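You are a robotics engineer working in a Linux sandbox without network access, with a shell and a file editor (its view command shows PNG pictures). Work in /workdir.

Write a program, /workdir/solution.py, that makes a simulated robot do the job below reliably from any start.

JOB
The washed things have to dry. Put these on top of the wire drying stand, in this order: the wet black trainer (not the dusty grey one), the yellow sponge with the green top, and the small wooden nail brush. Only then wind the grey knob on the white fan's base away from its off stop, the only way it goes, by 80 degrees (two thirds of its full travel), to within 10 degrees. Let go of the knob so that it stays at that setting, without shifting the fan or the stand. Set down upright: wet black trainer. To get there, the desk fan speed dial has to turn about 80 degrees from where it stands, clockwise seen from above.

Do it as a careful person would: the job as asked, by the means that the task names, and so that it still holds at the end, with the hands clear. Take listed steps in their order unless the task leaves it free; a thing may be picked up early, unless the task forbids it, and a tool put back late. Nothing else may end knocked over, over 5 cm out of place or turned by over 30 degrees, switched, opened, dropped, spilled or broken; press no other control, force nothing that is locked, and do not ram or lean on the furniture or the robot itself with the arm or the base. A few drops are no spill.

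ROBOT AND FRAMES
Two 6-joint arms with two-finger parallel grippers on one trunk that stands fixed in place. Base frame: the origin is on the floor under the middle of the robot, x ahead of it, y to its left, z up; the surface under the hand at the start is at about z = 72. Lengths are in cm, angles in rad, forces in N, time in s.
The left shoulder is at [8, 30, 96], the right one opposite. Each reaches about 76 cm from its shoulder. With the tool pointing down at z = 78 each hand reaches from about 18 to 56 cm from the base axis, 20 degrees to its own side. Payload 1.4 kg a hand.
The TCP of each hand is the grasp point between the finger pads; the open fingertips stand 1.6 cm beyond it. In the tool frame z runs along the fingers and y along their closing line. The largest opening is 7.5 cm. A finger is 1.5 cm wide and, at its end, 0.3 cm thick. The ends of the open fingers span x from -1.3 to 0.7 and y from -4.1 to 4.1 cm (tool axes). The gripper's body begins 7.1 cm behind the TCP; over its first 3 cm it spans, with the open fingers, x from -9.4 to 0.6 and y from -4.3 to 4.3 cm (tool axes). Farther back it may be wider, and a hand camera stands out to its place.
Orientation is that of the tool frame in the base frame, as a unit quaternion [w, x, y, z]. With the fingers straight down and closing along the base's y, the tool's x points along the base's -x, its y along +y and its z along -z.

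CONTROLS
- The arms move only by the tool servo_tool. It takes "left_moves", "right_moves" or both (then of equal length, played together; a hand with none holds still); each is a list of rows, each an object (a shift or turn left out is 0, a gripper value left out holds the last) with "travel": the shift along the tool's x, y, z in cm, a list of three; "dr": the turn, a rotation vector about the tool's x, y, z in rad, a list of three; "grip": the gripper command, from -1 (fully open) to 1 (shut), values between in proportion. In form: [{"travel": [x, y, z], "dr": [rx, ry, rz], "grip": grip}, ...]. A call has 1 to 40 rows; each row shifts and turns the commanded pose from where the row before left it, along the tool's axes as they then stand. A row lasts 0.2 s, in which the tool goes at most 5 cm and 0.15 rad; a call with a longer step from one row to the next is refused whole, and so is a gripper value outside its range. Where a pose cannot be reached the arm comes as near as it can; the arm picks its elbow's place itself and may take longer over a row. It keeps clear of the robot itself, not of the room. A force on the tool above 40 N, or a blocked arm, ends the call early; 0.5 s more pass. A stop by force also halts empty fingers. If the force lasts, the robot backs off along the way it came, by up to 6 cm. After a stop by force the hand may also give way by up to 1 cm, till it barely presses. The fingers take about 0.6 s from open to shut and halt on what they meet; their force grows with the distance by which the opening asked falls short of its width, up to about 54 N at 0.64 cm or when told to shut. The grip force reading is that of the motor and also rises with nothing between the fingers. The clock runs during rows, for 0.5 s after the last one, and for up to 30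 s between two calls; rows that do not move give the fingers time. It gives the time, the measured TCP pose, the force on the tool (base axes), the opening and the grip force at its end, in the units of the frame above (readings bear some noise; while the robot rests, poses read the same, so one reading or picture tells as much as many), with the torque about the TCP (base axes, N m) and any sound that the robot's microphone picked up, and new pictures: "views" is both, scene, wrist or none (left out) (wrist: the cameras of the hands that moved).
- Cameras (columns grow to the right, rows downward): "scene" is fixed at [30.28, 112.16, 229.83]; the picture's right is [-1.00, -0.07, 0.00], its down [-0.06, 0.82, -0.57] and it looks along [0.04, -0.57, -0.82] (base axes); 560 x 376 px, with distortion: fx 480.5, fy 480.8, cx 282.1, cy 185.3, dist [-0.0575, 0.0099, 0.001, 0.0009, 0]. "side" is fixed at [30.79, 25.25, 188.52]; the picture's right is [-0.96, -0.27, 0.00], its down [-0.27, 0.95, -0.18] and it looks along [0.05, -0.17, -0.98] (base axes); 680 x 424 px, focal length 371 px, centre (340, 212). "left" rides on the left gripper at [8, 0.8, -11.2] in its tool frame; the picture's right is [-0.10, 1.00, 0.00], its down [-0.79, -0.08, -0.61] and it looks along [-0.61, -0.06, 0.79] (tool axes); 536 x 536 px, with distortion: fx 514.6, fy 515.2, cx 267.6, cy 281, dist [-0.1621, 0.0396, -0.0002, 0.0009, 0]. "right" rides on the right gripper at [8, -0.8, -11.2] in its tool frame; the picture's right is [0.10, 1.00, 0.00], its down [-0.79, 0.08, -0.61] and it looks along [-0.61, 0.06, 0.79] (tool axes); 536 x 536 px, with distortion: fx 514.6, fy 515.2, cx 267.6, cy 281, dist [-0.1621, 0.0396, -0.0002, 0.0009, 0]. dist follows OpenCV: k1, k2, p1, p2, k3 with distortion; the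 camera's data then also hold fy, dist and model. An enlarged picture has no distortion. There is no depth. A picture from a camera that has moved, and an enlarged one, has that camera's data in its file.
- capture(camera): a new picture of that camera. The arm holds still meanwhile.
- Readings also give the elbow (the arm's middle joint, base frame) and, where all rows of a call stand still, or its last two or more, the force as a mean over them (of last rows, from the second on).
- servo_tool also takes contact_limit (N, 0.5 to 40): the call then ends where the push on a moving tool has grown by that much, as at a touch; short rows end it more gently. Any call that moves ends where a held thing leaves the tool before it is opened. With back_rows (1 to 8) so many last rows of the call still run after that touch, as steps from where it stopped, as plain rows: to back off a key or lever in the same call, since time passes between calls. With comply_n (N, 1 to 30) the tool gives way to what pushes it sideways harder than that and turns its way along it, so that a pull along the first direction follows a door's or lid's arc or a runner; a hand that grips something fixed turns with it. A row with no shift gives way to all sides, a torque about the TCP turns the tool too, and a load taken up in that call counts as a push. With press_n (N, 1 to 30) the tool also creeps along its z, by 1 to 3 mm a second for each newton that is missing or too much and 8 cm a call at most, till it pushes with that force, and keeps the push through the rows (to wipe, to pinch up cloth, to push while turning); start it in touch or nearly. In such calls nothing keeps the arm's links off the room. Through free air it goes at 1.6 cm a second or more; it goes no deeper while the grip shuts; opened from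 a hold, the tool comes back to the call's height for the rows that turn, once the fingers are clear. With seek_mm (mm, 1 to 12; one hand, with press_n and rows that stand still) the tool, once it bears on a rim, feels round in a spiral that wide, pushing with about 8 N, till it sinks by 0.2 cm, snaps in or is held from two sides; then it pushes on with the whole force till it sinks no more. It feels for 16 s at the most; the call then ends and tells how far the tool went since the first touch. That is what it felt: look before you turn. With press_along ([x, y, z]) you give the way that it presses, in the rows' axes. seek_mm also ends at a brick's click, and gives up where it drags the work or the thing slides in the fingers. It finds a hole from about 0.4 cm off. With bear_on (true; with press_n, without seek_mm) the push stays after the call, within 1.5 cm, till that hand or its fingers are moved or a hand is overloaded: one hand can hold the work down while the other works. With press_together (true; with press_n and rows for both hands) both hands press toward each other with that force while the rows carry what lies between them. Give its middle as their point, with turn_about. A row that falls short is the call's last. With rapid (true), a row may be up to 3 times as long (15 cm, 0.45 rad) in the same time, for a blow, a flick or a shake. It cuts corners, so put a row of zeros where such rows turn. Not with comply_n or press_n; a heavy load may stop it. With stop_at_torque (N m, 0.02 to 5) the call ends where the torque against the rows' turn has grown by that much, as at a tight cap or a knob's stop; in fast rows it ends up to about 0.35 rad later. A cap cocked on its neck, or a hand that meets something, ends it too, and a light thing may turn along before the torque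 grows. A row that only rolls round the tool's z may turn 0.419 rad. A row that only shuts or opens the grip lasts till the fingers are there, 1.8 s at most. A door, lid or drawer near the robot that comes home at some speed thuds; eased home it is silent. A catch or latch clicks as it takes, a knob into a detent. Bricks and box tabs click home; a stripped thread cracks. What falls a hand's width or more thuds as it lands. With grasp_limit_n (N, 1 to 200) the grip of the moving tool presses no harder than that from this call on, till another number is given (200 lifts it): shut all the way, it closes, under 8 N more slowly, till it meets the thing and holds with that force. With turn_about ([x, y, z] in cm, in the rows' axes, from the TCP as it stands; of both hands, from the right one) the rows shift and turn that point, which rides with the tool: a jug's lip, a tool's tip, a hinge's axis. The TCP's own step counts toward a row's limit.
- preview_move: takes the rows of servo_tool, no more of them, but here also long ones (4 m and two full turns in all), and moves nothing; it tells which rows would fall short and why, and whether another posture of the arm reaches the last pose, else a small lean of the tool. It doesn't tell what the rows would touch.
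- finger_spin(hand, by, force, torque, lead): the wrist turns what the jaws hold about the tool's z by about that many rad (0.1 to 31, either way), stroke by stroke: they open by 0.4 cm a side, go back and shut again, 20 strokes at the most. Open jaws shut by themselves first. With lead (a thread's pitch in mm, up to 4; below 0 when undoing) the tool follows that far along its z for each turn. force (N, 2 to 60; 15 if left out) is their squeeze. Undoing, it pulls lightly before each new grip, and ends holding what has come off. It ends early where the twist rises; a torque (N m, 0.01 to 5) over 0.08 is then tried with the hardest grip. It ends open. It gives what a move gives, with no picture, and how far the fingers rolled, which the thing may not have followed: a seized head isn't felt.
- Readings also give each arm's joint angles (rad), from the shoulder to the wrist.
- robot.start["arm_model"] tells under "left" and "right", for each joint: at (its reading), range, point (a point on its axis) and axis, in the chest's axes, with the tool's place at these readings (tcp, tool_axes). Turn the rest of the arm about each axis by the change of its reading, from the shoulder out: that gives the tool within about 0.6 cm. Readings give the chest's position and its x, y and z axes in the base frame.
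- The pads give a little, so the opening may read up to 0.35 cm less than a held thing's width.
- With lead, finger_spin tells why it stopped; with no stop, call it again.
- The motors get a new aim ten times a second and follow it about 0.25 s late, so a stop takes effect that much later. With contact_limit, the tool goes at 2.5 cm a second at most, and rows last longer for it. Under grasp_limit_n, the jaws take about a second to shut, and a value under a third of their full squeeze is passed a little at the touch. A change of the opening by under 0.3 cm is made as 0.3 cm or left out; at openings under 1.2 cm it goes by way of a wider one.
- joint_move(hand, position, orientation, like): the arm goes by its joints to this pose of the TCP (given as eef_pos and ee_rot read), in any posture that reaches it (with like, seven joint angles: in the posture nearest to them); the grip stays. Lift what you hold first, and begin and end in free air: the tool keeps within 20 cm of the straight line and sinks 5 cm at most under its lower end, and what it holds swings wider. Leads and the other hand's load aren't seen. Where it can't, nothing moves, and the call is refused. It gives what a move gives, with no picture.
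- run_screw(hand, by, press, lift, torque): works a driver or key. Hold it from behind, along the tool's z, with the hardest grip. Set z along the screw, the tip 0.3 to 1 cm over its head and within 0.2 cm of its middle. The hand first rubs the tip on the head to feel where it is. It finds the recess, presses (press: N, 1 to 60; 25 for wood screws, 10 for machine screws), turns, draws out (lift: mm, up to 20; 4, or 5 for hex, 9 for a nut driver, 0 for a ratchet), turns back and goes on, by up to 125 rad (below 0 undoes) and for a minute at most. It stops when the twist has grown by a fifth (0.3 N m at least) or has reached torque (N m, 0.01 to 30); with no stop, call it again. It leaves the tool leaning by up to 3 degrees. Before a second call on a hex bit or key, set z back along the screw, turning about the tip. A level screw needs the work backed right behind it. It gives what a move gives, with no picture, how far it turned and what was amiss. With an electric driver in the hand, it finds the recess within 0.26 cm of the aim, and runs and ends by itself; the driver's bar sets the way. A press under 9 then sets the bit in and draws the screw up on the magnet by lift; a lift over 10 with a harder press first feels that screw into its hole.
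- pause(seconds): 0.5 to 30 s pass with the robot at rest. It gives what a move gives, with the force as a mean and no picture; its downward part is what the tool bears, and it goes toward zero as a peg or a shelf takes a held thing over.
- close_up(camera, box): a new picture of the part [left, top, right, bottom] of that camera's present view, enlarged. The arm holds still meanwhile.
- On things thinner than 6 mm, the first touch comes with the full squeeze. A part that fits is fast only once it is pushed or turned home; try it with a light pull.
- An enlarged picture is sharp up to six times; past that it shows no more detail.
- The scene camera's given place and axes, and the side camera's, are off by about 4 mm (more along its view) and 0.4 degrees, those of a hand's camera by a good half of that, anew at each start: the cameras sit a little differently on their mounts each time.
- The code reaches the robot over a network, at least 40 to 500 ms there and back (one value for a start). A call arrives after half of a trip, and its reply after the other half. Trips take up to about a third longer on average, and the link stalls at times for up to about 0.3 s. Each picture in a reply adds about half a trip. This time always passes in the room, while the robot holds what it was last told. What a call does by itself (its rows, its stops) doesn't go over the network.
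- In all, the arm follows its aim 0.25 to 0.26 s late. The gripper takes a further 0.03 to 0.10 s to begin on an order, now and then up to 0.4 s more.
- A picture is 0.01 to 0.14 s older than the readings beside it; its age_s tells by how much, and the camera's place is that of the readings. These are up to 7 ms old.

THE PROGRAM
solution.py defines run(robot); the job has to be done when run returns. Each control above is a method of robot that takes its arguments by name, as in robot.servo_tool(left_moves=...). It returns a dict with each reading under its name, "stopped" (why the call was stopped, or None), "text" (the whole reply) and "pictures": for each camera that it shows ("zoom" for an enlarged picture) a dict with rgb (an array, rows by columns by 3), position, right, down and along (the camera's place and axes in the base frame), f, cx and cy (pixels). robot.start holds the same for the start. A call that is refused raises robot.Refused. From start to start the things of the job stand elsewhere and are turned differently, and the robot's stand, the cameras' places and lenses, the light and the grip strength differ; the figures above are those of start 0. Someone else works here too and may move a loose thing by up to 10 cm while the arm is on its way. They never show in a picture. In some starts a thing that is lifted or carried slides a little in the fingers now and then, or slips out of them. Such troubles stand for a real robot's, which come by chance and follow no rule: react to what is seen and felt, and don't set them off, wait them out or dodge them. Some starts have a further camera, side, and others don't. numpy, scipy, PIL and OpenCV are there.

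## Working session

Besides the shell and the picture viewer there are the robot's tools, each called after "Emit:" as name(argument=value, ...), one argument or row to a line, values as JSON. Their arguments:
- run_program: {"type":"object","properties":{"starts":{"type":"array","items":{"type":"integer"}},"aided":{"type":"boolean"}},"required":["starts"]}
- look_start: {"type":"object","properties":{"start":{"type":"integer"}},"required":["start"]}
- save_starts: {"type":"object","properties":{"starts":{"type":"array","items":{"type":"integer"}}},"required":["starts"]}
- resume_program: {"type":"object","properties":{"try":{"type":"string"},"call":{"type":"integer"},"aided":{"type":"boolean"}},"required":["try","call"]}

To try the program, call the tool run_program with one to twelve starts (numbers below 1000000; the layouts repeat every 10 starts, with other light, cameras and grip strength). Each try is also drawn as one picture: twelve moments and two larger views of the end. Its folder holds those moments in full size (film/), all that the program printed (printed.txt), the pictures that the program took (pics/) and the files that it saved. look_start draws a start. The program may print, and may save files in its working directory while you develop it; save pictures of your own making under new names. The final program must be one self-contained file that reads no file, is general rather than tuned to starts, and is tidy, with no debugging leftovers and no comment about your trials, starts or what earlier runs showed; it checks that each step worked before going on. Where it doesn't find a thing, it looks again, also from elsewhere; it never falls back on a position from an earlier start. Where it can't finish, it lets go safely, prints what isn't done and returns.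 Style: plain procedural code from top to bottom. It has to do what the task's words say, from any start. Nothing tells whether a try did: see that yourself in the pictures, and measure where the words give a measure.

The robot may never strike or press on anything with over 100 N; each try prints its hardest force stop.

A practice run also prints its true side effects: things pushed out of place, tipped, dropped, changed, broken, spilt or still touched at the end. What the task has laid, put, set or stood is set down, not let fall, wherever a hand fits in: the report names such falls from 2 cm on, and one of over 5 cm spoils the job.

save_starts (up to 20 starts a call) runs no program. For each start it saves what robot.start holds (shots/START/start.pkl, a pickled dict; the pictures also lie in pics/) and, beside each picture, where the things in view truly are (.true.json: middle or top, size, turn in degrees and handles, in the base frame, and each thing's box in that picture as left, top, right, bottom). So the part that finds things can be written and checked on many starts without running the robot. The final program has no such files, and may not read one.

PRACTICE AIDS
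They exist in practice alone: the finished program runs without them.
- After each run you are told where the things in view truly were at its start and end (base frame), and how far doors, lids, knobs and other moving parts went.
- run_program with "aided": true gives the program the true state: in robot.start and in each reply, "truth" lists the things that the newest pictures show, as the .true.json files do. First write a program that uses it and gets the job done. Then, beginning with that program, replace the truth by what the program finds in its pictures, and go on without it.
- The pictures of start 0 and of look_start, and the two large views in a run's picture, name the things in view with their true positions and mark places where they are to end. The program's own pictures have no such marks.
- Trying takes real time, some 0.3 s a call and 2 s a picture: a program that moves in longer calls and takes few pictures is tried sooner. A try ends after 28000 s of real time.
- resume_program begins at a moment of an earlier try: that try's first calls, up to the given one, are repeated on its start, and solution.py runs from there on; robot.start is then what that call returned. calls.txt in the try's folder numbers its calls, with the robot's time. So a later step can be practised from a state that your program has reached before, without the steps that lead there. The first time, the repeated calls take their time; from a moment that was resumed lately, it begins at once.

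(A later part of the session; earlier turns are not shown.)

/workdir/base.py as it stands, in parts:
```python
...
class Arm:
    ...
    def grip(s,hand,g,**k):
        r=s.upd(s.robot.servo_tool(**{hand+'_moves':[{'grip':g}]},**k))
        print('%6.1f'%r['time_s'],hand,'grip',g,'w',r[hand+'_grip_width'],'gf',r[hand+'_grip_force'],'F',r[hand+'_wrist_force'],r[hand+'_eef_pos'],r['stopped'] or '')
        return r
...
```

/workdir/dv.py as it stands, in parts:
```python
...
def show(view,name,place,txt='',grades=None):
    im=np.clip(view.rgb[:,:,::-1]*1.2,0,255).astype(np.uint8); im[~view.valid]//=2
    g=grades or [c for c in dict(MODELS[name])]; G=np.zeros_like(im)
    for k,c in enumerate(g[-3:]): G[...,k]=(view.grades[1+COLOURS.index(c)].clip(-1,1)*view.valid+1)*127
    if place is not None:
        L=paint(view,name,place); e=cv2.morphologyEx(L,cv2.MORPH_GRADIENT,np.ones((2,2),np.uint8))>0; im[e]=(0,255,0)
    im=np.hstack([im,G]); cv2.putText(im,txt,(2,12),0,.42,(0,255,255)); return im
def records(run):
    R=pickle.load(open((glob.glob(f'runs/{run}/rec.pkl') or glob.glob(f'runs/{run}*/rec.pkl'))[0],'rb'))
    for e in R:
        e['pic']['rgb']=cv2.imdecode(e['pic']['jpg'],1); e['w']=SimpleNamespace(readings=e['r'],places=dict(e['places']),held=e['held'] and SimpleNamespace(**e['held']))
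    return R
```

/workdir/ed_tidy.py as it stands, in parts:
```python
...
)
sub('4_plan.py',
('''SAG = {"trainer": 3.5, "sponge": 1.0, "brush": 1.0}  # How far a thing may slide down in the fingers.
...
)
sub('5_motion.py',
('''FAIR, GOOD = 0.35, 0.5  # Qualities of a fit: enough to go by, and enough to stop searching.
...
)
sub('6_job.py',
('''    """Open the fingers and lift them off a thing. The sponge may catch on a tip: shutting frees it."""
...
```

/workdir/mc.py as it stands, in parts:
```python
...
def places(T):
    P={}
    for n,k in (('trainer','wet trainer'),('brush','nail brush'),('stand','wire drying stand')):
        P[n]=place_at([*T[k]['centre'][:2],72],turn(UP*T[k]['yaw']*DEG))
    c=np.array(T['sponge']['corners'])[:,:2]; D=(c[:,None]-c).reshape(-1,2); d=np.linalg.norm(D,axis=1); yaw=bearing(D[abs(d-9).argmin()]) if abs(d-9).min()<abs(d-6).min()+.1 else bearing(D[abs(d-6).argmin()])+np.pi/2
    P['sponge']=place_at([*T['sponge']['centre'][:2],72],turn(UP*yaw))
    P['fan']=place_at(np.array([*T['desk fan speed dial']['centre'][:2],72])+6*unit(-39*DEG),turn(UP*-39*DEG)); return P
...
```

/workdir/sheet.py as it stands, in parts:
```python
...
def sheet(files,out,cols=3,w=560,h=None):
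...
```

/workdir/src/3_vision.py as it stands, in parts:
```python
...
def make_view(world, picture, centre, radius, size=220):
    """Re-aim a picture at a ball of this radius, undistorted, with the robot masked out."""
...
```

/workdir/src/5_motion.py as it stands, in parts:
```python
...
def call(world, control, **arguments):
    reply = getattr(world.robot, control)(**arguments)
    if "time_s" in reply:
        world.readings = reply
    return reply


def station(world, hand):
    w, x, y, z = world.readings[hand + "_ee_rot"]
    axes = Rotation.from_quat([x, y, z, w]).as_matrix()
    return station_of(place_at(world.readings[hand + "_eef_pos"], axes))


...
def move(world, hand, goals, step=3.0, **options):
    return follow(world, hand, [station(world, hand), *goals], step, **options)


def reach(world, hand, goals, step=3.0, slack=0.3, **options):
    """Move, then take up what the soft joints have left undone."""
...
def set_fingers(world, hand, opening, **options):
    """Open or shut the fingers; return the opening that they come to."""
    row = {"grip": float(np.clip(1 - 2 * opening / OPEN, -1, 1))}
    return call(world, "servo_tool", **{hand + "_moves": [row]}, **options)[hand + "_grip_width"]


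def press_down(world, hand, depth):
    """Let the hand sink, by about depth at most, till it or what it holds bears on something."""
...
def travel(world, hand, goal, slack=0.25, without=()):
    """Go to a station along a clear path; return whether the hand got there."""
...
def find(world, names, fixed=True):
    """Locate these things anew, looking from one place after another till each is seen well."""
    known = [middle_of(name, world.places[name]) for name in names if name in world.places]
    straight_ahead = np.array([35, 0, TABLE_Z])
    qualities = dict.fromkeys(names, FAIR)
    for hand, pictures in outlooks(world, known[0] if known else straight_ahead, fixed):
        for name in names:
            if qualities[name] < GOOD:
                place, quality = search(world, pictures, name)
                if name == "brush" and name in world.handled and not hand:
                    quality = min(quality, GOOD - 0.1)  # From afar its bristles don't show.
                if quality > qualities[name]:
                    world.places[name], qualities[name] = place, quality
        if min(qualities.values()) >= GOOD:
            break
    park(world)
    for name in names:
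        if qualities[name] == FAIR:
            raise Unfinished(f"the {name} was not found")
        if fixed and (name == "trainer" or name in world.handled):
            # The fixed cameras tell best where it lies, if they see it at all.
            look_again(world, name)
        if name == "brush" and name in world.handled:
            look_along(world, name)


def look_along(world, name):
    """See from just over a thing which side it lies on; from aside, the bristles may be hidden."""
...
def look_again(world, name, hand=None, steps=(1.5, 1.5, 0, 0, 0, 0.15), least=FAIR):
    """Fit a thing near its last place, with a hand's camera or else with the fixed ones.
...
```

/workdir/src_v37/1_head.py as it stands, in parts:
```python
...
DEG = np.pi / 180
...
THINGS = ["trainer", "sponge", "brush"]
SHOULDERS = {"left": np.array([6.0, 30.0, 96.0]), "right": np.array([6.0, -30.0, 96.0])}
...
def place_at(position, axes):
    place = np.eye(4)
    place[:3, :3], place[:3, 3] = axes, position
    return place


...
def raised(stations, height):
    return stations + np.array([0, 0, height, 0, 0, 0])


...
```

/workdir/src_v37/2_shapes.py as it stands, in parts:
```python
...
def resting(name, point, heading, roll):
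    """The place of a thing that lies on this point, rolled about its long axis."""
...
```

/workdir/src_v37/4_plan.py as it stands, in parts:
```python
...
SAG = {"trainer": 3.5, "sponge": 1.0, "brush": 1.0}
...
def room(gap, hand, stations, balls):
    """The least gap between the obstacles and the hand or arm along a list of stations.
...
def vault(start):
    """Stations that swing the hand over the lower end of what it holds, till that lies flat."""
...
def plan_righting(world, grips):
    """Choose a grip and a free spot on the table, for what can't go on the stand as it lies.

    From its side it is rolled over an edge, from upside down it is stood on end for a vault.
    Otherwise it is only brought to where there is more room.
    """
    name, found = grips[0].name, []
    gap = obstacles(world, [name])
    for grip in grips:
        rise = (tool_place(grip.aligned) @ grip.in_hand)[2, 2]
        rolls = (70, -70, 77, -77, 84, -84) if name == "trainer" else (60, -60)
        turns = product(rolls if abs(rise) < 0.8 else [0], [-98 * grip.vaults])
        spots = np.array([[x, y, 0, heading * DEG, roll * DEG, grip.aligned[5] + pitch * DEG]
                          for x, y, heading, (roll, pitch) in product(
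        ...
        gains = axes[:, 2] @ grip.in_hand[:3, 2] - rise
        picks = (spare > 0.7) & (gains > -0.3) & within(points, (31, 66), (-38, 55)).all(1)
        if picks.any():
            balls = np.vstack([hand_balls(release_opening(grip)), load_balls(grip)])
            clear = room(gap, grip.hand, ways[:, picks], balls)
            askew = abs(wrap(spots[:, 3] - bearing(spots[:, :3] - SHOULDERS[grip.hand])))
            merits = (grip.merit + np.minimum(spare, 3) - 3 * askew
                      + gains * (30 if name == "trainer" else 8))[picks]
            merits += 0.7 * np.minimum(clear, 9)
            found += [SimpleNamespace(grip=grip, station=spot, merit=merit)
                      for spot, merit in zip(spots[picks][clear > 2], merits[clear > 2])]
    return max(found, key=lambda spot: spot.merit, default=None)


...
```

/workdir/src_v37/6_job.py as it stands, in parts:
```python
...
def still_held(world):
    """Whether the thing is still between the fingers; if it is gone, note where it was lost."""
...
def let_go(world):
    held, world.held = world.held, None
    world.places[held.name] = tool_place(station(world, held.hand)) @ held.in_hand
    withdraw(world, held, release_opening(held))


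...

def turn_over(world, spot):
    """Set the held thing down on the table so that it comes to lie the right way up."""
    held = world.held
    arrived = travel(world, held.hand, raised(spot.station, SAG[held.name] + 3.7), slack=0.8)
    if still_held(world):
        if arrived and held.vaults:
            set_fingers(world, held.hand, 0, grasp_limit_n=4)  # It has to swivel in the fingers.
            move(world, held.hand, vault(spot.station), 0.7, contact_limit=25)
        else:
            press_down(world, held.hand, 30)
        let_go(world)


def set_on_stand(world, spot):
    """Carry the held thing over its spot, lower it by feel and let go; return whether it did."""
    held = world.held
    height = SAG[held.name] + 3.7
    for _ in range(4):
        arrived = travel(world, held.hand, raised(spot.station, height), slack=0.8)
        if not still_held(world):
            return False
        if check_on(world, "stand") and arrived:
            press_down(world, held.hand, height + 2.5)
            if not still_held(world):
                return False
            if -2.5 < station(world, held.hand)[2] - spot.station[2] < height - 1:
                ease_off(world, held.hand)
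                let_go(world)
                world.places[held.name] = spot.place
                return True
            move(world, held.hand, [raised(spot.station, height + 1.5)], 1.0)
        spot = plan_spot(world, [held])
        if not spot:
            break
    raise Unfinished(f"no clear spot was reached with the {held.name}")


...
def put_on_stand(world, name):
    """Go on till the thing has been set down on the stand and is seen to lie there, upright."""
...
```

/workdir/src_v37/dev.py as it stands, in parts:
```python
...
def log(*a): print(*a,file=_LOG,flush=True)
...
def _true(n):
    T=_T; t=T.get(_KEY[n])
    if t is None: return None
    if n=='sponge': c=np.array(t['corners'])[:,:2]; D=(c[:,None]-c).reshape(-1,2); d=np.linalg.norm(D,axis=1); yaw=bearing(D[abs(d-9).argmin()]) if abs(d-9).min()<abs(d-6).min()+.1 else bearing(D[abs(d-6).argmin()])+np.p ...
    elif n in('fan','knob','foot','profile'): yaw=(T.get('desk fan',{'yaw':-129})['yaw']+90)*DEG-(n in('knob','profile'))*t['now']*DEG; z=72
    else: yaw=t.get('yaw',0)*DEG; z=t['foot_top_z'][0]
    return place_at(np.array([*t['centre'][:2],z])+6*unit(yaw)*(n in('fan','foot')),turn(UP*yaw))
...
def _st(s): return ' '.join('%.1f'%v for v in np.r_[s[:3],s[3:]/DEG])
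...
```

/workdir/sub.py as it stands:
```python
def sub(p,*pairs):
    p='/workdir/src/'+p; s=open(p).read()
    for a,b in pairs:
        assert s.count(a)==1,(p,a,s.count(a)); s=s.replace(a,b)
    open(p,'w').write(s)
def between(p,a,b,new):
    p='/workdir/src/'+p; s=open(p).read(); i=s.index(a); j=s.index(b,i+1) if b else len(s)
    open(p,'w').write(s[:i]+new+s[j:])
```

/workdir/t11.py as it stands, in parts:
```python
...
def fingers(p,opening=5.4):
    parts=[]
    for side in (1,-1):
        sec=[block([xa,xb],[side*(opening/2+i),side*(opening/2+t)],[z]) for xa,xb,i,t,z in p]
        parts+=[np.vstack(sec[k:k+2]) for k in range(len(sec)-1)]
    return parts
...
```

```bash
cd /workdir && python3 - <<'EOF'
from sub import *
sub('5_motion.py',('''        if name == "brush" and name in world.handled:
            look_along(world, name)
''','''        if name == "brush" and name in world.handled:
            look_along(world, name)
            if fixed:
                look_again(world, name)
'''))
between('6_job.py','def turn_over(','def set_on_stand(','''def turn_over(world, spot):
    """Set the held thing down on the table so that it comes to lie the right way up."""
    held, height = world.held, SAG[world.held.name] + 3.7
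    arrived = travel(world, held.hand, raised(spot.station, height), slack=0.8)
    if not still_held(world):
        return
    press_down(world, held.hand, 30)
    if arrived and held.vaults:
        # The touch has told how far its lower end stands out of the fingers.
        on_end = raised(spot.station, station(world, held.hand)[2] - spot.station[2])
        log('   on end',_st(on_end),'planned',_st(spot.station)) #DEV
        reach(world, held.hand, [raised(on_end, height)], 1.0, slack=0.8)
        set_fingers(world, held.hand, 0, grasp_limit_n=4)  # It has to swivel in the fingers.
        move(world, held.hand, vault(on_end), 0.7, contact_limit=25)
    let_go(world)


''')
sub('4_plan.py',('''    Otherwise it is only brought to where there is more room.
''','''    Otherwise it is only brought to where there is more room, a small thing toward the other hand.
'''),
('''            merits += 0.7 * np.minimum(clear, 9)
''','''            merits += 0.7 * np.minimum(clear, 9)
            if rise > 0.8 and name != "trainer":
                merits -= 0.2 * spots[picks, 1] * np.sign(SHOULDERS[grip.hand][1])
'''))
EOF
for s in 170 173 178; do grep -n -B2 -A3 "^SLIP" runs/062_start$s/log.txt | cut -c1-90; grep -n -A1 pause runs/062_start$s/calls.txt; done
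cat > x_res.py <<'EOF'
# resume harness: re-find everything, then put the first missing thing on the stand
def run(robot):
    st=robot.start
    world = SimpleNamespace(robot=robot, readings=st, places={}, held=None, handled=set(), failed={hand: [] for hand in SHOULDERS})
    st['pictures']={c:call(world,'capture',camera=c)['pictures'][c] for c in('scene','side')}
    world.readings=st
    for n in ('fan','stand'): world.places[n]=_true(n)
    for n in THINGS[:2]: world.places[n]=_true(n); world.handled.add(n)
    world.handled.add('brush'); world.places['brush']=place_at([30,0,72],np.eye(3)); find(world,['brush'])
    put_on_stand(world,'brush')
EOF
./build.sh dev x_res.py
```

```text
128-      truth nail brush [29.0, 0.1, 73.7] -139.0 180 
129- 201.4 l n1 grip 1.00 37.5 10.2 93.4 3.9 0.1 28.6 w 0.0 F [-2  1 -2]  
130:SLIP
131- 202.2 l n1 grip 1.00 37.5 10.2 93.4 3.9 0.1 28.6 w 0.0 F [-1  0 -1]  
132-   path 27.6 23.8 97.4 7.6 0.0 20.5 > 22.4 31.0 99.4 9.5 0.0 16.2 > 21.0 33.0 100.0 10
133- 205.4 l n11  21.0 33.0 99.6 10.2 -0.0 14.6 w 0.0 F [-1 -2 -2]  
84:84 197.6 s pause
85-85 201.4 s servo_tool
136-      truth nail brush [26.1, 0.5, 73.7] 54.0 180 
137- 248.6 r n1 grip 1.00 33.5 -1.1 86.0 53.9 0.1 23.0 w 0.0 F [-2  0 -1]  
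138:SLIP
139- 249.7 r n1 grip 1.00 33.5 -1.1 86.0 53.9 0.1 23.0 w 0.0 F [-2  0 -2]  
140-   path 27.6 -16.1 92.6 23.9 0.0 19.2 > 22.3 -29.6 98.5 -3.1 0.0 15.8 > 21.0 -33.0 100
141- 253.6 r n14  21.2 -33.1 99.6 -9.7 0.7 15.0 w 0.0 F [-1  1 -4]  
92:92 244.8 s pause
93-93 248.6 s servo_tool
127-      truth nail brush [28.1, -0.5, 73.7] 30.0 180 
128- 202.3 r n1 grip 1.00 32.0 -1.5 101.8 55.6 0.4 28.5 w 0.0 F [-1 -1 -2]  
129:SLIP
130- 203.1 r n1 grip 1.00 32.0 -1.5 101.8 55.6 0.4 28.5 w 0.0 F [ 0 -1 -2]  
131-   path 31.8 -2.2 101.7 54.1 0.4 28.2 > 27.2 -15.3 101.0 26.8 0.2 22.6 > 21.0 -33.0 10
132- 206.8 r n13  21.5 -32.9 100.0 -10.4 0.3 16.0 w 0.0 F [2 2 1]  
83:83 198.8 s pause
84-84 202.3 s servo_tool
1585 solution.py
```

Emit:
resume_program(
  try="runs/062_start170",
  call=85,
  aided=true,
)

```text
start 170: the program ran to its end; ended at 593 s after 185 calls; force stops 0; side effects: nail brush tipped; picture: runs/063_start170/film.png
truly, at the start (base frame, cm): wet trainer middle [39.6, 39.9, 77.5], turned -78.0 degrees; wire drying stand top [57.4, 5.8, 84.8], turned -154.0 degrees; sponge middle [38.1, -32.7, 73.6]; nail brush middle [31.5, 12.0, 73.7], turned 63.0 degrees; desk fan speed dial middle [61.3, -28.2, 76.7], turned to 0.0 degrees (shut 0.0, open 120.0); desk fan vanes middle [63.5, -30.0, 98.5], turned to -0.6 degrees (shut 0.0, open 180.0); desk fan middle [66.7, -32.6, 91.9], turned -129.0 degrees; wire drying stand middle [57.4, 5.8, 78.4], turned -154.0 degrees
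truly, at the end (base frame, cm): wet trainer middle [60.4, 7.4, 90.3], turned -35.0 degrees; wire drying stand top [57.5, 5.5, 84.8], turned -152.0 degrees; sponge middle [54.5, -3.4, 86.4]; nail brush middle [45.9, 3.1, 89.3], turned 77.0 degrees; desk fan speed dial middle [61.3, -28.2, 76.7], turned to 0.0 degrees (shut 0.0, open 120.0); desk fan vanes middle [63.5, -30.0, 98.5], turned to -0.6 degrees (shut 0.0, open 180.0)
truly, parts that move: desk fan speed dial turns from 0 (shut) to 120 (open) degrees: 0 at the start, 0 to 0 on the way, 0 at the end; desk fan vanes turns from 0 (shut) to 180 (open) degrees: -0.6 at the start, -0.6 to -0.6 on the way, -0.6 at the end
```

Emit:
resume_program(
  try="runs/062_start173",
  call=93,
  aided=true,
)

```text
start 173: the program ran to its end; ended at 1035 s after 298 calls; force stops 0; side effects: nail brush tipped; picture: runs/064_start173/film.png
truly, at the start (base frame, cm): wet trainer middle [49.3, 30.1, 77.5], turned 180.0 degrees; wire drying stand top [58.8, 0.8, 84.8], turned -180.0 degrees; sponge middle [33.5, -22.6, 73.6]; nail brush middle [28.6, 0.5, 73.7], turned 42.0 degrees; desk fan speed dial middle [61.3, -28.2, 76.7], turned to 0.0 degrees (shut 0.0, open 120.0); desk fan vanes middle [63.5, -30.0, 98.5], turned to -0.6 degrees (shut 0.0, open 180.0); desk fan middle [66.7, -32.6, 91.9], turned -129.0 degrees; wire drying stand middle [58.8, 0.8, 78.4], turned -180.0 degrees
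truly, at the end (base frame, cm): wet trainer middle [54.8, 11.0, 90.3], turned -144.0 degrees; wire drying stand top [58.8, 0.8, 84.8], turned -180.0 degrees; sponge middle [49.6, -3.5, 86.4]; nail brush middle [34.4, 31.3, 76.7], turned 76.0 degrees; desk fan speed dial middle [61.3, -28.2, 76.7], turned to 0.0 degrees (shut 0.0, open 120.0); desk fan vanes middle [63.5, -30.0, 98.5], turned to -0.6 degrees (shut 0.0, open 180.0)
truly, parts that move: desk fan speed dial turns from 0 (shut) to 120 (open) degrees: 0 at the start, 0 to 0 on the way, 0 at the end; desk fan vanes turns from 0 (shut) to 180 (open) degrees: -0.6 at the start, -0.6 to -0.6 on the way, -0.6 at the end
Traceback (most recent call last):
  File "solution.py", line 1580, in run
    try: _run(robot)
         ~~~~^^^^^^^
  File "solution.py", line 1513, in run
    put_on_stand(world,'brush')
    ~~~~~~~~~~~~^^^^^^^^^^^^^^^
  File "solution.py", line 1363, in put_on_stand
    raise Unfinished(f"the {name} could not be taken, or did not stay on the stand")
<run_path>.Unfinished: the brush could not be taken, or did not stay on the stand
```

Emit:
resume_program(
  try="runs/062_start178",
  call=84,
  aided=true,
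)

```text
start 178: the program ran to its end; ended at 844 s after 347 calls; force stops 0; side effects: nail brush tipped; nail brush was dropped, not set down; nail brush was let fall 25 cm into its place; picture: runs/065_start178/film.png
truly, at the start (base frame, cm): wet trainer middle [36.9, 36.9, 77.5], turned 47.0 degrees; wire drying stand top [49.9, 3.6, 84.8], turned 176.0 degrees; sponge middle [30.0, -29.0, 73.6]; nail brush middle [24.9, 5.3, 73.7], turned 91.0 degrees; desk fan speed dial middle [56.3, -28.2, 76.7], turned to 0.0 degrees (shut 0.0, open 120.0); wire drying stand middle [49.9, 3.6, 78.4], turned 176.0 degrees; desk fan vanes middle [58.5, -30.0, 98.5], turned to -0.6 degrees (shut 0.0, open 180.0); desk fan middle [61.7, -32.6, 91.9], turned -129.0 degrees
truly, at the end (base frame, cm): wet trainer middle [52.1, 9.1, 90.3], turned -20.0 degrees; wire drying stand top [49.9, 3.6, 84.8], turned 177.0 degrees; sponge middle [43.4, -1.5, 86.4]; nail brush middle [28.1, -0.5, 73.7], turned 30.0 degrees; desk fan speed dial middle [56.3, -28.2, 76.7], turned to 0.0 degrees (shut 0.0, open 120.0); desk fan vanes middle [58.5, -30.0, 98.5], turned to -0.6 degrees (shut 0.0, open 180.0); desk fan middle [61.7, -32.6, 91.9], turned -129.0 degrees
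truly, parts that move: desk fan speed dial turns from 0 (shut) to 120 (open) degrees: 0 at the start, 0 to 0 on the way, 0 at the end; desk fan vanes turns from 0 (shut) to 180 (open) degrees: -0.6 at the start, -0.6 to -0.6 on the way, -0.6 at the end
Traceback (most recent call last):
  File "solution.py", line 1580, in run
    try: _run(robot)
         ~~~~^^^^^^^
  File "solution.py", line 1513, in run
    put_on_stand(world,'brush')
    ~~~~~~~~~~~~^^^^^^^^^^^^^^^
  File "solution.py", line 1363, in put_on_stand
    raise Unfinished(f"the {name} could not be taken, or did not stay on the stand")
<run_path>.Unfinished: the brush could not be taken, or did not stay on the stand
```

```bash
cd /workdir && for s in 063_start170 064_start173 065_start178; do echo "=== $s"; grep -E "== plan|along|search|truth|STOP|grip 1.00|NONE|on end|fit brush" runs/$s/log.txt | cut -c1-150 | head -62; done
```

```text
=== 063_start170
   search brush #3 q 0.50 (array([30. , -1.8, 73.8]), array([-0.7,  0.8,  0. ])) err [ 1.  -1.9  1.8  0.1] tilt 180
   search brush #4 q 0.67 (array([28.7, -1.1, 73.8]), array([-0.6,  0.8,  0. ])) err [-0.3 -1.2  1.8 -0.5] tilt 180
   fit brush #6 q 0.45 up [-41.  40.] moved 1.5 err [ 0.8 -1.5  1.8  4.5] tilt 180
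   along q 0.73 [30.3  2.  75.3] [ 0. -0. -1.] err [1.3 1.9 3.3 6.2] tilt 180
   fit brush #9 q 0.54 up [ 0. -0.] moved 3.6 err [-0.1 -0.9  3.3 -1.5] tilt 180
== plan brush RIGHTING ('left', '30.9 0.9 73.9 -125.5 0.0 42.0', '-0.1', '->', '34.0 30.0 79.3 80.0 0.0 -56.0', '13.9')
   fit brush #10 q 0.43 up [ 0. -0.] moved 0.9 err [-0.7 -1.5  3.3 -2.7] tilt 180
   fit brush #11 q 0.64 up [ 0. -0.] moved 0.4 err [-0.5 -1.3  3.3 -4.9] tilt 180
      truth wet trainer [60.3, 7.5, 90.3] -35.0 0 
      truth sponge [54.4, -3.3, 86.4]   
      truth wire drying stand [57.5, 5.5, 78.4] -153.0 0 
      truth wet trainer [60.4, 7.5, 90.3] -35.0 0 
      truth nail brush [29.6, -0.3, 73.7] -127.0 180 
 259.7 l n1 grip 1.00 30.3 0.2 74.0 -128.2 -0.5 42.4 w 3.63 F [-1  2  2]  
      truth nail brush [29.5, -0.1, 77.8] -128.0 180 
      truth nail brush [29.4, 0.0, 78.5] -128.0 179 
   path NONE to 34.0 30.0 84.0 80.0 0.0 -56.0
      truth nail brush [29.6, -0.2, 73.8] -127.0 179 
      truth nail brush [29.6, -0.2, 73.7] -127.0 179 
      truth wet trainer [60.4, 7.4, 90.3] -35.0 0 
      truth sponge [54.5, -3.4, 86.4]   
   search brush #13 q 0.57 (array([30.9, -1.9, 73.8]), array([-0.8,  0.6,  0. ])) err [ 1.3 -1.7  1.8  0.9] tilt 180
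   search brush #14 q 0.72 (array([29.6, -1.1, 73.8]), array([-0.8,  0.6,  0. ])) err [ 0.  -0.9  1.8 -0.4] tilt 180
   fit brush #16 q 0.59 up [-46.  34.] moved 1.3 err [ 1.1 -1.5  1.8  1. ] tilt 180
   along q 0.89 [30.7  1.2 75.3] [ 0. -0. -1.] err [1.1 1.4 3.3 5.5] tilt 180
   fit brush #19 q 0.61 up [ 0. -0.] moved 2.9 err [-0.1 -0.8  3.3 -2.3] tilt 180
== plan brush RIGHTING ('right', '27.8 -3.0 73.9 65.7 0.0 42.0', '5.1', '->', '34.0 -30.0 79.3 -80.0 0.0 -56.0', '19.0')
   fit brush #20 q -0.04 up [ 0. -0.] moved 2.0 err [ 0.1 -2.   3.3  8.9] tilt 180
   search brush #22 q 0.59 (array([31. , -1.8, 73.8]), array([-0.8,  0.6,  0. ])) err [ 1.4 -1.6  1.8  3. ] tilt 180
   search brush #23 q 0.72 (array([29.6, -1.1, 73.8]), array([-0.8,  0.6,  0. ])) err [-0.  -0.9  1.8 -0.8] tilt 180
   fit brush #25 q 0.59 up [-47.  33.] moved 1.5 err [ 1.1 -1.6  1.8  1.3] tilt 180
   along q 0.89 [30.7  1.2 75.3] [ 0. -0. -1.] err [1.1 1.4 3.3 5.6] tilt 180
   fit brush #28 q 0.61 up [ 0. -0.] moved 2.9 err [-0.1 -0.8  3.3 -2.4] tilt 180
== plan brush RIGHTING ('left', '31.1 1.0 73.9 -114.4 0.0 42.0', '4.2', '->', '34.0 30.0 79.3 80.0 0.0 -56.0', '18.1')
   fit brush #29 q 0.53 up [ 0. -0.] moved 0.9 err [-0.4 -1.6  3.3 -2.6] tilt 180
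      truth nail brush [35.3, -3.2, 73.7] -124.0 180 
   fit brush #30 q -0.21 up [ 0. -0.] moved 4.2 err [ -8.1   4.    3.3 -16.3] tilt 180
   search brush #32 q 0.76 (array([36.7, -4.9, 73.8]), array([-0.8,  0.6,  0. ])) err [ 1.4 -1.7  1.8 -0.7] tilt 180
   search brush #33 q 0.91 (array([34.1, -3.8, 75.3]), array([ 0., -0., -1.])) err [-1.2 -0.6  3.3 -3.1] tilt 180
   fit brush #35 q 0.82 up [ 0. -0.] moved 1.6 err [ 0.  -0.9  3.3  0.3] tilt 180
   along q 0.55 [37.5 -0.7 75.3] [ 0. -0. -1.] err [2.2 2.5 3.3 0.6] tilt 180
   fit brush #38 q 0.85 up [ 0. -0.] moved 4.0 err [-0.1 -0.8  3.3  0.6] tilt 180
== plan brush RIGHTING ('right', '33.8 -6.2 73.9 56.6 0.0 49.0', '12.7', '->', '34.0 -30.0 79.3 -80.0 0.0 -49.0', '26.9')
   fit brush #39 q 0.29 up [ 0. -0.] moved 1.5 err [-0.1 -1.8  3.3  8.3] tilt 180
   fit brush #40 q 0.08 up [ 0. -0.] moved 1.2 err [-0.5 -2.5  3.3 16.5] tilt 180
   search brush #41 q 0.89 (array([35.6, -2.2, 75.3]), array([ 0., -0., -1.])) err [0.3 1.  3.3 4.9] tilt 180
   along q 0.70 [36.8 -1.3 75.3] [ 0. -0. -1.] err [1.5 1.9 3.3 2.2] tilt 180
== plan brush RIGHTING ('right', '35.4 -3.5 73.9 58.2 0.0 49.0', '12.7', '->', '34.0 -30.0 79.3 -80.0 0.0 -49.0', '26.9')
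   fit brush #43 q 0.82 up [ 0. -0.] moved 0.4 err [1.7 1.6 3.3 2. ] tilt 180
   fit brush #44 q 0.88 up [ 0. -0.] moved 0.4 err [1.7 2.  3.3 2.5] tilt 180
      truth nail brush [35.7, -3.4, 73.7] -124.0 180 
 475.7 r n1 grip 1.00 35.6 -3.4 74.0 58.3 0.3 48.7 w 3.63 F [-2  0  2]  
      truth nail brush [35.6, -3.5, 78.2] -124.0 180 
      truth nail brush [35.0, -30.2, 83.7] -78.0 82 
      truth nail brush [34.9, -30.1, 77.7] -75.0 82 
      truth nail brush [35.0, -29.9, 76.7] -68.0 83 
      truth nail brush [35.0, -29.8, 76.7] -62.0 85 
   on end 34.0 -30.0 77.0 -80.0 0.0 -49.0 planned 34.0 -30.0 79.3 -80.0 0.0 -49.0
      truth nail brush [35.0, -30.4, 79.5] -50.0 88 
      truth nail brush [34.6, -30.2, 81.0] -42.0 87 
 499.3 r n1 grip 1.00 33.6 -30.0 81.4 -79.5 -0.6 -48.7 w 3.6 F [ 0  0 -2]  
      truth nail brush [35.7, -33.6, 76.5] -88.0 71 
=== 064_start173
   search brush #3 q 0.34 (array([23.8,  1.9, 73.8]), array([ 0.8, -0.6,  0. ])) err [-2.3  1.4  1.8  2.1] tilt 180
   search brush #4 q 0.58 (array([24.7, -4.4, 75.3]), array([ 0., -0., -1.])) err [-1.4 -4.9  3.3  2.1] tilt 180
   fit brush #6 q 0.26 up [ 0. -0.] moved 4.2 err [-1.9 -1.   3.3 -1.6] tilt 180
   along q 0.37 [22.5 -1.9 75.3] [ 0. -0. -1.] err [ -3.6  -2.4   3.3 -44. ] tilt 180
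   fit brush #9 q 0.18 up [ 0. -0.] moved 4.2 err [-2.  -1.   3.3 -9.7] tilt 180
== plan brush RIGHTING ('left', '25.1 -1.4 73.9 -155.0 0.0 35.0', '-3.4', '->', '49.0 30.0 73.9 0.0 0.0 35.0', '5.9')
      truth wet trainer [54.8, 10.4, 90.3] -154.0 0 
      truth wet trainer [54.5, 10.7, 90.7] -146.0 3 
   fit brush #10 q 0.23 up [ 0. -0.] moved 1.6 err [ -3.9  -1.2   3.3 -39.8] tilt 180
      truth wet trainer [54.7, 11.1, 90.3] -145.0 0 
      truth wet trainer [54.7, 11.0, 90.3] -145.0 0 
   fit brush #11 q 0.32 up [ 0. -0.] moved 1.2 err [ -4.1  -1.5   3.3 -28.4] tilt 180
      truth wet trainer [54.8, 11.0, 90.3] -144.0 0 
      truth nail brush [25.6, 0.8, 73.7] 47.0 180 
      truth nail brush [25.3, 0.9, 73.7] 30.0 179 
 315.4 l n1 grip 1.00 24.8 -0.3 74.3 -151.4 1.5 34.7 w 3.6 F [ 0 -1  6]  
      truth nail brush [24.0, 2.4, 77.0] 30.0 174 
      truth nail brush [24.9, 1.4, 78.4] 29.0 176 
      truth nail brush [32.7, 12.5, 91.7] 151.0 176 
      truth nail brush [49.4, 29.0, 77.8] -178.0 177 
      truth nail brush [49.8, 29.7, 77.7] -177.0 177 
      truth nail brush [50.6, 29.8, 73.7] -177.0 180 
      truth nail brush [50.7, 29.8, 73.7] -177.0 180 
   search brush #13 q 0.47 (array([50.2, 27.6, 73.8]), array([-0.1,  1. ,  0. ])) err [-0.5 -2.2  1.8  2.6] tilt 180
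   search brush #14 q 0.93 (array([54.2, 27.7, 75.3]), array([ 0., -0., -1.])) err [ 3.5 -2.1  3.3 -1.9] tilt 180
   fit brush #16 q 0.26 up [-0. -0.] moved 3.9 err [ 0.1 -0.6  3.3 -5.4] tilt 180
   along q 0.78 [54.7 29.2 75.3] [-0. -0. -1.] err [ 4.  -0.6  3.3 -6.6] tilt 180
   fit brush #19 q 0.31 up [ 0. -0.] moved 5.6 err [-1.3 -0.6  3.3  2.4] tilt 180
== plan brush RIGHTING ('left', '52.1 29.4 73.9 -3.6 0.0 49.0', '12.7', '->', '34.0 30.0 79.3 80.0 0.0 -49.0', '26.9')
   fit brush #20 q 0.84 up [ 0. -0.] moved 1.3 err [ 4.5 -0.8  3.3  3.7] tilt 180
   fit brush #21 q 0.44 up [-0. -0.] moved 2.1 err [ 3.5  0.2  3.3 -5.6] tilt 180
 405.0 l n5  51.6 30.0 74.9 -2.7 -0.3 49.2 w 6.29 F [-2  0 -1] STOP stopped in row 5 (left hand): the force on the tool changed by as much as w 
      truth nail brush [50.7, 29.7, 73.7] -180.0 180 
 408.3 l n1 grip 1.00 51.7 30.0 74.9 -2.6 -0.3 49.0 w 3.57 F [0 0 0]  
      truth nail brush [50.4, 29.7, 77.0] -180.0 179 
      truth nail brush [34.6, 29.2, 85.4] 13.0 88 
      truth nail brush [34.4, 29.1, 79.3] 14.0 88 
      truth nail brush [34.5, 29.1, 76.9] 14.0 88 
   on end 34.0 30.0 75.7 80.0 0.0 -49.0 planned 34.0 30.0 79.3 80.0 0.0 -49.0
      truth nail brush [34.4, 29.1, 80.0] 19.0 87 
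      truth nail brush [34.4, 29.0, 81.4] 21.0 86 
      truth nail brush [34.4, 29.0, 81.5] 23.0 86 
 431.3 l n1 grip 1.00 33.9 29.9 80.4 79.9 0.1 -49.4 w 3.57 F [ 0  0 -2]  
      truth nail brush [34.8, 31.3, 76.8] 3.0 89 
      truth nail brush [34.5, 31.3, 76.8] -3.0 90 
      truth nail brush [34.4, 31.3, 76.7] 76.0 90 
   search brush #23 q 0.22 (array([33.2, 29. , 73.8]), array([-0.7,  0.7,  0. ])) err [ -1.2  -2.3   1.8 -32.9] tilt 90
   search brush #24 q 0.69 (array([39.7, 31.2, 73.8]), array([-0., -1.,  0.])) err [  5.3  -0.1   1.8 -77.3] tilt 90
   fit brush #26 q 0.03 up [ -1. -57.] moved 6.0 err [ -0.7   0.4   1.8 -76.6] tilt 90
   along q 0.83 [37.3 30.5 72. ] [0. 0. 1.] err [  2.9  -0.8   0.  -83.9] tilt 90
   fit brush #29 q -0.01 up [0. 0.] moved 6.9 err [ -2.6   3.1   0.  -87.1] tilt 90
== plan brush ('right', '35.9 30.3 75.1 7.1 28.0 35.0', '-7.2', '->', '57.3 -5.2 87.1 30.3 14.0 35.0', '2.6')
   fit brush #30 q 0.23 up [0. 0.] moved 5.1 err [  0.7   1.7   0.7 -61.2] tilt 90
   search brush #32 q 0.22 (array([33.2, 29. , 73.8]), array([-0.7,  0.7,  0. ])) err [ -1.2  -2.3   1.8 -32.6] tilt 90
   search brush #33 q 0.66 (array([39.3, 31.2, 73.8]), array([-0.1, -1. ,  0. ])) err [  4.9  -0.1   1.8 -80. ] tilt 90
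   fit brush #35 q 0.04 up [ -1. -57.] moved 6.1 err [ -1.1   0.6   1.8 -77.3] tilt 90
   along q 0.75 [38.1 30.4 72. ] [0. 0. 1.] err [  3.7  -0.9   0.  -87.2] tilt 90
   fit brush #38 q 0.10 up [0. 0.] moved 7.8 err [ -2.2   0.1   0.  -53.7] tilt 90
== plan brush ('right', '38.1 29.9 75.1 3.8 28.0 42.0', '-8.6', '->', '61.8 -5.2 87.1 30.3 14.0 42.0', '1.8')
   fit brush #39 q 0.32 up [0. 0.] moved 5.6 err [  1.    1.4   2.  -64.3] tilt 90
   search brush #41 q 0.22 (array([33.2, 29. , 73.8]), array([-0.7,  0.7,  0. ])) err [ -1.2  -2.3   1.8 -32.5] tilt 90
   search brush #42 q 0.63 (array([39.5, 31.2, 73.8]), array([-0., -1.,  0.])) err [  5.1  -0.1   1.8 -78.8] tilt 90
=== 065_start178
   search brush #3 q 0.64 (array([28.5, -0.2, 72. ]), array([0., 0., 1.])) err [0.4 0.3 0.  2. ] tilt 180
   search brush #4 q 0.83 (array([27.3,  0.8, 75.3]), array([ 0., -0., -1.])) err [-0.8  1.3  3.3  2.2] tilt 180
   fit brush #6 q 0.80 up [ 0. -0.] moved 2.0 err [ 0.4 -0.2  3.3  1.1] tilt 180
   along q 0.87 [27.2 -1.8 75.3] [ 0. -0. -1.] err [-0.9 -1.3  3.3 -5.5] tilt 180
   fit brush #9 q 0.84 up [ 0. -0.] moved 2.1 err [ 0.4 -0.2  3.3  0.7] tilt 180
== plan brush RIGHTING ('left', '28.5 -0.7 74.1 -134.3 15.0 14.0', '-9.3', '->', '49.0 45.0 74.1 20.0 0.0 14.0', '0.1')
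   fit brush #10 q 0.74 up [ 0. -0.] moved 1.8 err [-0.9  0.6  3.3  2.9] tilt 180
   fit brush #11 q 0.69 up [ 0. -0.] moved 0.2 err [-0.9  0.5  3.3  3.9] tilt 180
   search brush #13 q 0.65 (array([28.6, -0.2, 72. ]), array([0., 0., 1.])) err [0.5 0.3 0.  2.3] tilt 180
   search brush #14 q 0.84 (array([27.5,  0.9, 75.3]), array([ 0., -0., -1.])) err [-0.6  1.4  3.3  2.6] tilt 180
   fit brush #16 q 0.81 up [ 0. -0.] moved 2.1 err [ 0.4 -0.3  3.3  1. ] tilt 180
   along q 0.00 [27.3 -1.8 75.3] [ 0. -0. -1.] err [-0.8 -1.3  3.3 -4.5] tilt 180
   fit brush #19 q 0.83 up [ 0. -0.] moved 0.1 err [ 0.4 -0.2  3.3  1.1] tilt 180
== plan brush RIGHTING ('right', '28.5 -0.7 73.9 46.1 0.0 35.0', '-7.8', '->', '44.0 -20.0 73.9 20.0 0.0 35.0', '-1.6')
   fit brush #20 q 0.76 up [ 0. -0.] moved 0.7 err [ 0.3 -0.7  3.3 -1.8] tilt 180
   fit brush #21 q 0.77 up [ 0. -0.] moved 0.1 err [ 0.2 -0.7  3.3 -2.5] tilt 180
   search brush #23 q 0.64 (array([28.5, -0.2, 72. ]), array([0., 0., 1.])) err [0.4 0.3 0.  2. ] tilt 180
   search brush #24 q 0.85 (array([27.3,  0.9, 75.3]), array([ 0., -0., -1.])) err [-0.8  1.4  3.3  4.4] tilt 180
   fit brush #26 q 0.81 up [ 0. -0.] moved 2.3 err [ 0.4 -0.2  3.3  1.1] tilt 180
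   along q 0.83 [27.2 -1.8 75.3] [ 0. -0. -1.] err [-0.9 -1.3  3.3 -4.8] tilt 180
   fit brush #29 q 0.82 up [ 0. -0.] moved 2.0 err [ 0.4 -0.3  3.3  0.8] tilt 180
== plan brush RIGHTING ('left', '28.4 -0.7 74.1 -134.2 15.0 14.0', '-11.2', '->', '49.0 45.0 74.1 20.0 0.0 14.0', '-1.9')
   fit brush #30 q 0.77 up [ 0. -0.] moved 1.6 err [-0.8  0.7  3.3  2.1] tilt 180
   fit brush #31 q 0.71 up [ 0. -0.] moved 0.1 err [-0.9  0.6  3.3  2.7] tilt 180
   search brush #32 q 0.84 (array([27.4,  1. , 75.3]), array([ 0., -0., -1.])) err [-0.7  1.5  3.3  4.1] tilt 180
   along q 0.82 [27.6 -1.9 75.3] [ 0. -0. -1.] err [-0.5 -1.4  3.3 -1.2] tilt 180
== plan brush RIGHTING ('left', '27.6 -1.9 73.9 -136.2 0.0 0.0', '-9.3', '->', '44.0 45.0 73.9 20.0 0.0 0.0', '-0.0')
   fit brush #34 q 0.65 up [ 0. -0.] moved 2.5 err [-1.8  0.4  3.3  1.2] tilt 180
   fit brush #35 q 0.64 up [ 0. -0.] moved 0.3 err [-1.5  0.6  3.3 -0.3] tilt 180
   search brush #37 q 0.65 (array([28.5, -0.2, 72. ]), array([0., 0., 1.])) err [0.4 0.3 0.  2.1] tilt 180
   search brush #38 q 0.83 (array([27.4,  1. , 75.3]), array([ 0., -0., -1.])) err [-0.7  1.5  3.3  5.5] tilt 180
   fit brush #40 q 0.82 up [ 0. -0.] moved 2.5 err [ 0.4 -0.3  3.3  1.1] tilt 180
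   along q 0.00 [27.2 -1.9 75.3] [ 0. -0. -1.] err [-0.9 -1.4  3.3 -3.4] tilt 180
   fit brush #43 q 0.82 up [ 0. -0.] moved 0.1 err [ 0.4 -0.3  3.3  1. ] tilt 180
== plan brush RIGHTING ('left', '28.1 -0.5 74.7 -134.0 28.0 35.0', '-11.7', '->', '49.0 45.0 74.3 20.0 0.0 35.0', '-2.2')
   fit brush #44 q 0.58 up [ 0. -0.] moved 1.4 err [-0.5  0.6  3.3  4.3] tilt 180
   fit brush #45 q 0.52 up [ 0. -0.] moved 0.8 err [-1.   0.2  3.3  6.5] tilt 180
   search brush #47 q 0.65 (array([28.6, -0.2, 72. ]), array([0., 0., 1.])) err [0.5 0.3 0.  2.8] tilt 180
   search brush #48 q 0.84 (array([27.5,  1. , 75.3]), array([ 0., -0., -1.])) err [-0.6  1.5  3.3  1.7] tilt 180
   fit brush #50 q 0.81 up [ 0. -0.] moved 2.0 err [ 0.4 -0.3  3.3  1.2] tilt 180
   along q 0.00 [27.2 -1.8 75.3] [ 0. -0. -1.] err [-0.9 -1.3  3.3 -5.2] tilt 180
   fit brush #53 q 0.83 up [ 0. -0.] moved 0.1 err [ 0.4 -0.3  3.3  1. ] tilt 180
== plan brush RIGHTING ('right', '28.5 -0.8 73.9 46.0 0.0 35.0', '-9.7', '->', '44.0 -20.0 73.9 20.0 0.0 35.0', '-3.5')
   fit brush #54 q 0.75 up [ 0. -0.] moved 0.7 err [ 0.3 -0.8  3.3 -0.9] tilt 180
   fit brush #55 q 0.77 up [ 0. -0.] moved 0.1 err [ 0.3 -0.8  3.3 -1.9] tilt 180
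   search brush #56 q 0.84 (array([27.3,  0.9, 75.3]), array([ 0., -0., -1.])) err [-0.8  1.4  3.3  3.9] tilt 180
   along q 0.83 [27.8 -1.9 75.3] [ 0. -0. -1.] err [-0.3 -1.4  3.3 -0.4] tilt 180
== plan brush RIGHTING ('left', '27.8 -1.9 73.9 -135.4 0.0 0.0', '-11.1', '->', '44.0 45.0 73.9 20.0 0.0 0.0', '-1.9')
   fit brush #58 q 0.65 up [ 0. -0.] moved 2.4 err [-1.7  0.5  3.3  1.2] tilt 180
   fit brush #59 q 0.65 up [ 0. -0.] moved 0.3 err [-1.5  0.6  3.3  0.2] tilt 180
   search brush #61 q 0.66 (array([28.6, -0.2, 72. ]), array([0., 0., 1.])) err [0.5 0.3 0.  2.2] tilt 180
   search brush #62 q 0.84 (array([27.4,  1. , 75.3]), array([ 0., -0., -1.])) err [-0.7  1.5  3.3  2.7] tilt 180
   fit brush #64 q 0.81 up [ 0. -0.] moved 2.1 err [ 0.4 -0.3  3.3  2.1] tilt 180
   along q 0.78 [27.4 -1.9 75.3] [ 0. -0. -1.] err [-0.7 -1.4  3.3 -0.1] tilt 180
   fit brush #67 q 0.82 up [ 0. -0.] moved 1.6 err [ 0.4 -0.3  3.3  0.6] tilt 180
== plan brush RIGHTING ('left', '28.5 -0.7 74.1 -134.4 15.0 14.0', '-13.2', '->', '49.0 45.0 74.1 20.0 0.0 14.0', '-3.8')
   fit brush #68 q 0.77 up [ 0. -0.] moved 1.8 err [-0.9  0.6  3.3  3. ] tilt 180
   fit brush #69 q 0.69 up [ 0. -0.] moved 0.1 err [-1.   0.6  3.3  2.6] tilt 180
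   search brush #71 q 0.64 (array([28.6, -0.2, 72. ]), array([0., 0., 1.])) err [0.5 0.3 0.  1.5] tilt 180
   search brush #72 q 0.83 (array([27.4,  1. , 75.3]), array([ 0., -0., -1.])) err [-0.7  1.5  3.3  3.1] tilt 180
   fit brush #74 q 0.80 up [ 0. -0.] moved 2.2 err [ 0.4 -0.3  3.3  1. ] tilt 180
   along q 0.85 [27.2 -1.9 75.3] [ 0. -0. -1.] err [-0.9 -1.4  3.3 -4.3] tilt 180
```

```bash
cd /workdir && cat > t42.py <<'EOF'
exec(open('dv.py').read())
ims=[]; C={}
for a in sys.argv[1:]:
    run,i=a.split(':'); R=C.get(run) or records(run); C[run]=R; e=R[int(i)]; p=e['pic']; w=e['w']; w.handled=set(THINGS); w.places.pop('brush',0)
    t=e['T']['nail brush']; c=np.array(t['centre']); foot=np.array([*c[:2],72 if c[2]<80 else 84.8]); v=make_view(w,p,c,14)
    P=resting('brush',foot,t['yaw']*DEG,t['tilt']*DEG)
    ims.append(show(v,'brush',P,'%s %s truth'%(a,e['camera'][:2]),['table','bristle','wood']))
sheet(ims,'v/a.png',4,440,220)
EOF
python3 t42.py 063:4 063:7 063:10 063:11 063:20 063:36 063:39 063:40 064:4 064:5 064:6 064:7 064:14 064:15 064:16 064:17 064:20 064:21 064:24 064:27 065:7 065:10 065:11 065:17; sed -n '/== plan/,/search/p' runs/065_start178/log.txt | head -50 | cut -c1-150
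```

```text
== plan brush RIGHTING ('left', '28.5 -0.7 74.1 -134.3 15.0 14.0', '-9.3', '->', '49.0 45.0 74.1 20.0 0.0 14.0', '0.1')
 243.7 l n1 grip -1.00 21.1 32.8 100.1 9.7 0.5 14.3 w 7.49 F [1 0 1]  
   path 22.6 22.9 102.7 -33.0 4.9 16.4 > 23.4 18.0 105.5 -51.5 10.7 18.0 > 27.8 1.8 82.3 -134.3 15.0 14.0
 249.7 l n23  27.7 2.0 82.5 -133.9 15.2 13.8 w 7.49 F [1 0 2]  
   fit brush #10 q 0.74 up [ 0. -0.] moved 1.8 err [-0.9  0.6  3.3  2.9] tilt 180
 251.4 l n4  27.1 1.2 81.2 -133.5 15.8 14.2 w 7.49 F [0 2 2]  
 252.2 l n3  27.1 1.2 81.2 -133.5 15.8 14.2 w 7.49 F [0 2 2]  
   fit brush #11 q 0.69 up [ 0. -0.] moved 0.2 err [-0.9  0.5  3.3  3.9] tilt 180
 253.6 l n1 grip -0.65 27.0 1.1 81.1 -133.6 15.8 14.2 w 6.16 F [1 1 2]  
 254.6 l n6  26.7 1.3 80.8 -132.5 15.2 14.3 w 6.16 F [0 0 2]  
   aside 0.63
 255.4 l n5  26.7 1.3 80.8 -132.5 15.2 14.3 w 6.16 F [1 1 2]  
   aside 0.62
 256.4 l n5  26.7 1.3 80.8 -132.5 15.2 14.3 w 6.16 F [0 0 2]  
   aside 0.61
 257.2 l n5  26.6 1.3 80.8 -132.6 15.1 14.2 w 6.16 F [1 0 2]  
   aside 0.60
 258.0 l n5  26.6 1.3 80.8 -132.6 15.1 14.2 w 6.16 F [1 1 2]  
   aside 0.60
 258.8 l n5  26.6 1.3 80.8 -132.6 15.1 14.2 w 6.16 F [1 0 2]  
 259.6 l n9  26.6 1.3 80.8 -132.6 15.1 14.2 w 6.16 F [1 1 2]  
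   target 27.1 0.0 74.1 -131.5 15.0 14.0
 260.4 l n1 grip -0.65 26.6 1.3 80.8 -132.6 15.1 14.2 w 6.16 F [1 1 1]  
 262.2 l n6  25.4 2.4 84.2 -132.7 14.0 14.1 w 6.16 F [ 2 -1 -4]  
 263.0 l n1 grip -0.65 25.4 2.4 84.2 -132.7 14.0 14.1 w 6.16 F [ 0  0 -2]  
 265.1 l n8  25.8 3.8 89.2 -132.2 15.4 13.9 w 6.16 F [ 0 -1 -2]  
   path 23.5 18.0 94.6 -63.2 7.7 14.6 > 21.0 32.9 100.0 9.5 0.0 15.0 > 21.0 33.0 100.0 10.0 0.0 15.0
 271.3 l n23  21.1 32.9 100.0 9.6 -0.3 15.2 w 6.16 F [-1 -2 -3]  
   search brush #13 q 0.65 (array([28.6, -0.2, 72. ]), array([0., 0., 1.])) err [0.5 0.3 0.  2.3] tilt 180
== plan brush RIGHTING ('right', '28.5 -0.7 73.9 46.1 0.0 35.0', '-7.8', '->', '44.0 -20.0 73.9 20.0 0.0 35.0', '-1.6')
 306.9 r n1 grip -1.00 21.3 -33.1 100.0 -9.4 -0.5 15.3 w 7.49 F [2 2 1]  
   path 24.9 -27.2 100.6 3.4 -0.5 15.7 > 25.2 -26.8 100.7 4.4 -0.2 15.7 > 25.9 -3.4 82.4 46.1 0.0 35.0
 310.8 r n14  26.0 -3.6 82.6 45.3 0.3 35.3 w 7.49 F [-1 -3  2]  
   fit brush #20 q 0.76 up [ 0. -0.] moved 0.7 err [ 0.3 -0.7  3.3 -1.8] tilt 180
 311.9 r n4  25.9 -3.6 82.4 45.4 0.4 35.1 w 7.49 F [-3 -3  2]  
 312.7 r n5  25.9 -3.6 82.3 45.5 0.2 35.0 w 7.49 F [-1 -2  2]  
   fit brush #21 q 0.77 up [ 0. -0.] moved 0.1 err [ 0.2 -0.7  3.3 -2.5] tilt 180
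 314.1 r n1 grip -0.65 25.9 -3.5 82.3 45.8 0.4 35.0 w 6.31 F [-1  0  1]  
 315.0 r n8  25.9 -3.5 82.3 45.8 0.4 35.0 w 6.31 F [-1 -1  1]  
   aside -0.01
 315.8 r n5  25.9 -3.5 82.3 45.8 0.4 35.0 w 6.31 F [-1 -2  1]  
 316.6 r n12  25.9 -3.5 82.3 45.8 0.4 35.0 w 6.31 F [0 0 1]  
   target 28.3 -1.2 73.9 43.3 0.0 35.0
 317.4 r n1 grip -0.68 25.9 -3.5 82.3 45.8 0.4 35.0 w 6.31 F [-1  0  1]  
 319.3 r n6  25.7 -3.8 86.1 45.9 0.2 34.3 w 6.31 F [ 0 -4 -2]  
 320.1 r n1 grip -0.68 25.7 -3.8 86.1 45.9 0.2 34.3 w 6.31 F [ 0 -1 -3]  
 322.5 r n9  23.8 -5.8 91.3 46.0 0.7 35.7 w 6.31 F [2 2 1]  
   path 22.5 -18.0 95.2 20.8 0.3 26.4 > 21.2 -30.8 99.3 -5.4 0.0 16.8 > 21.0 -33.0 100.0 -10.0 0.0 15.0
 325.8 r n11  20.4 -33.2 99.9 -10.2 -0.4 15.2 w 6.31 F [-3  3 -5]  
   search brush #23 q 0.64 (array([28.5, -0.2, 72. ]), array([0., 0., 1.])) err [0.4 0.3 0.  2. ] tilt 180
```

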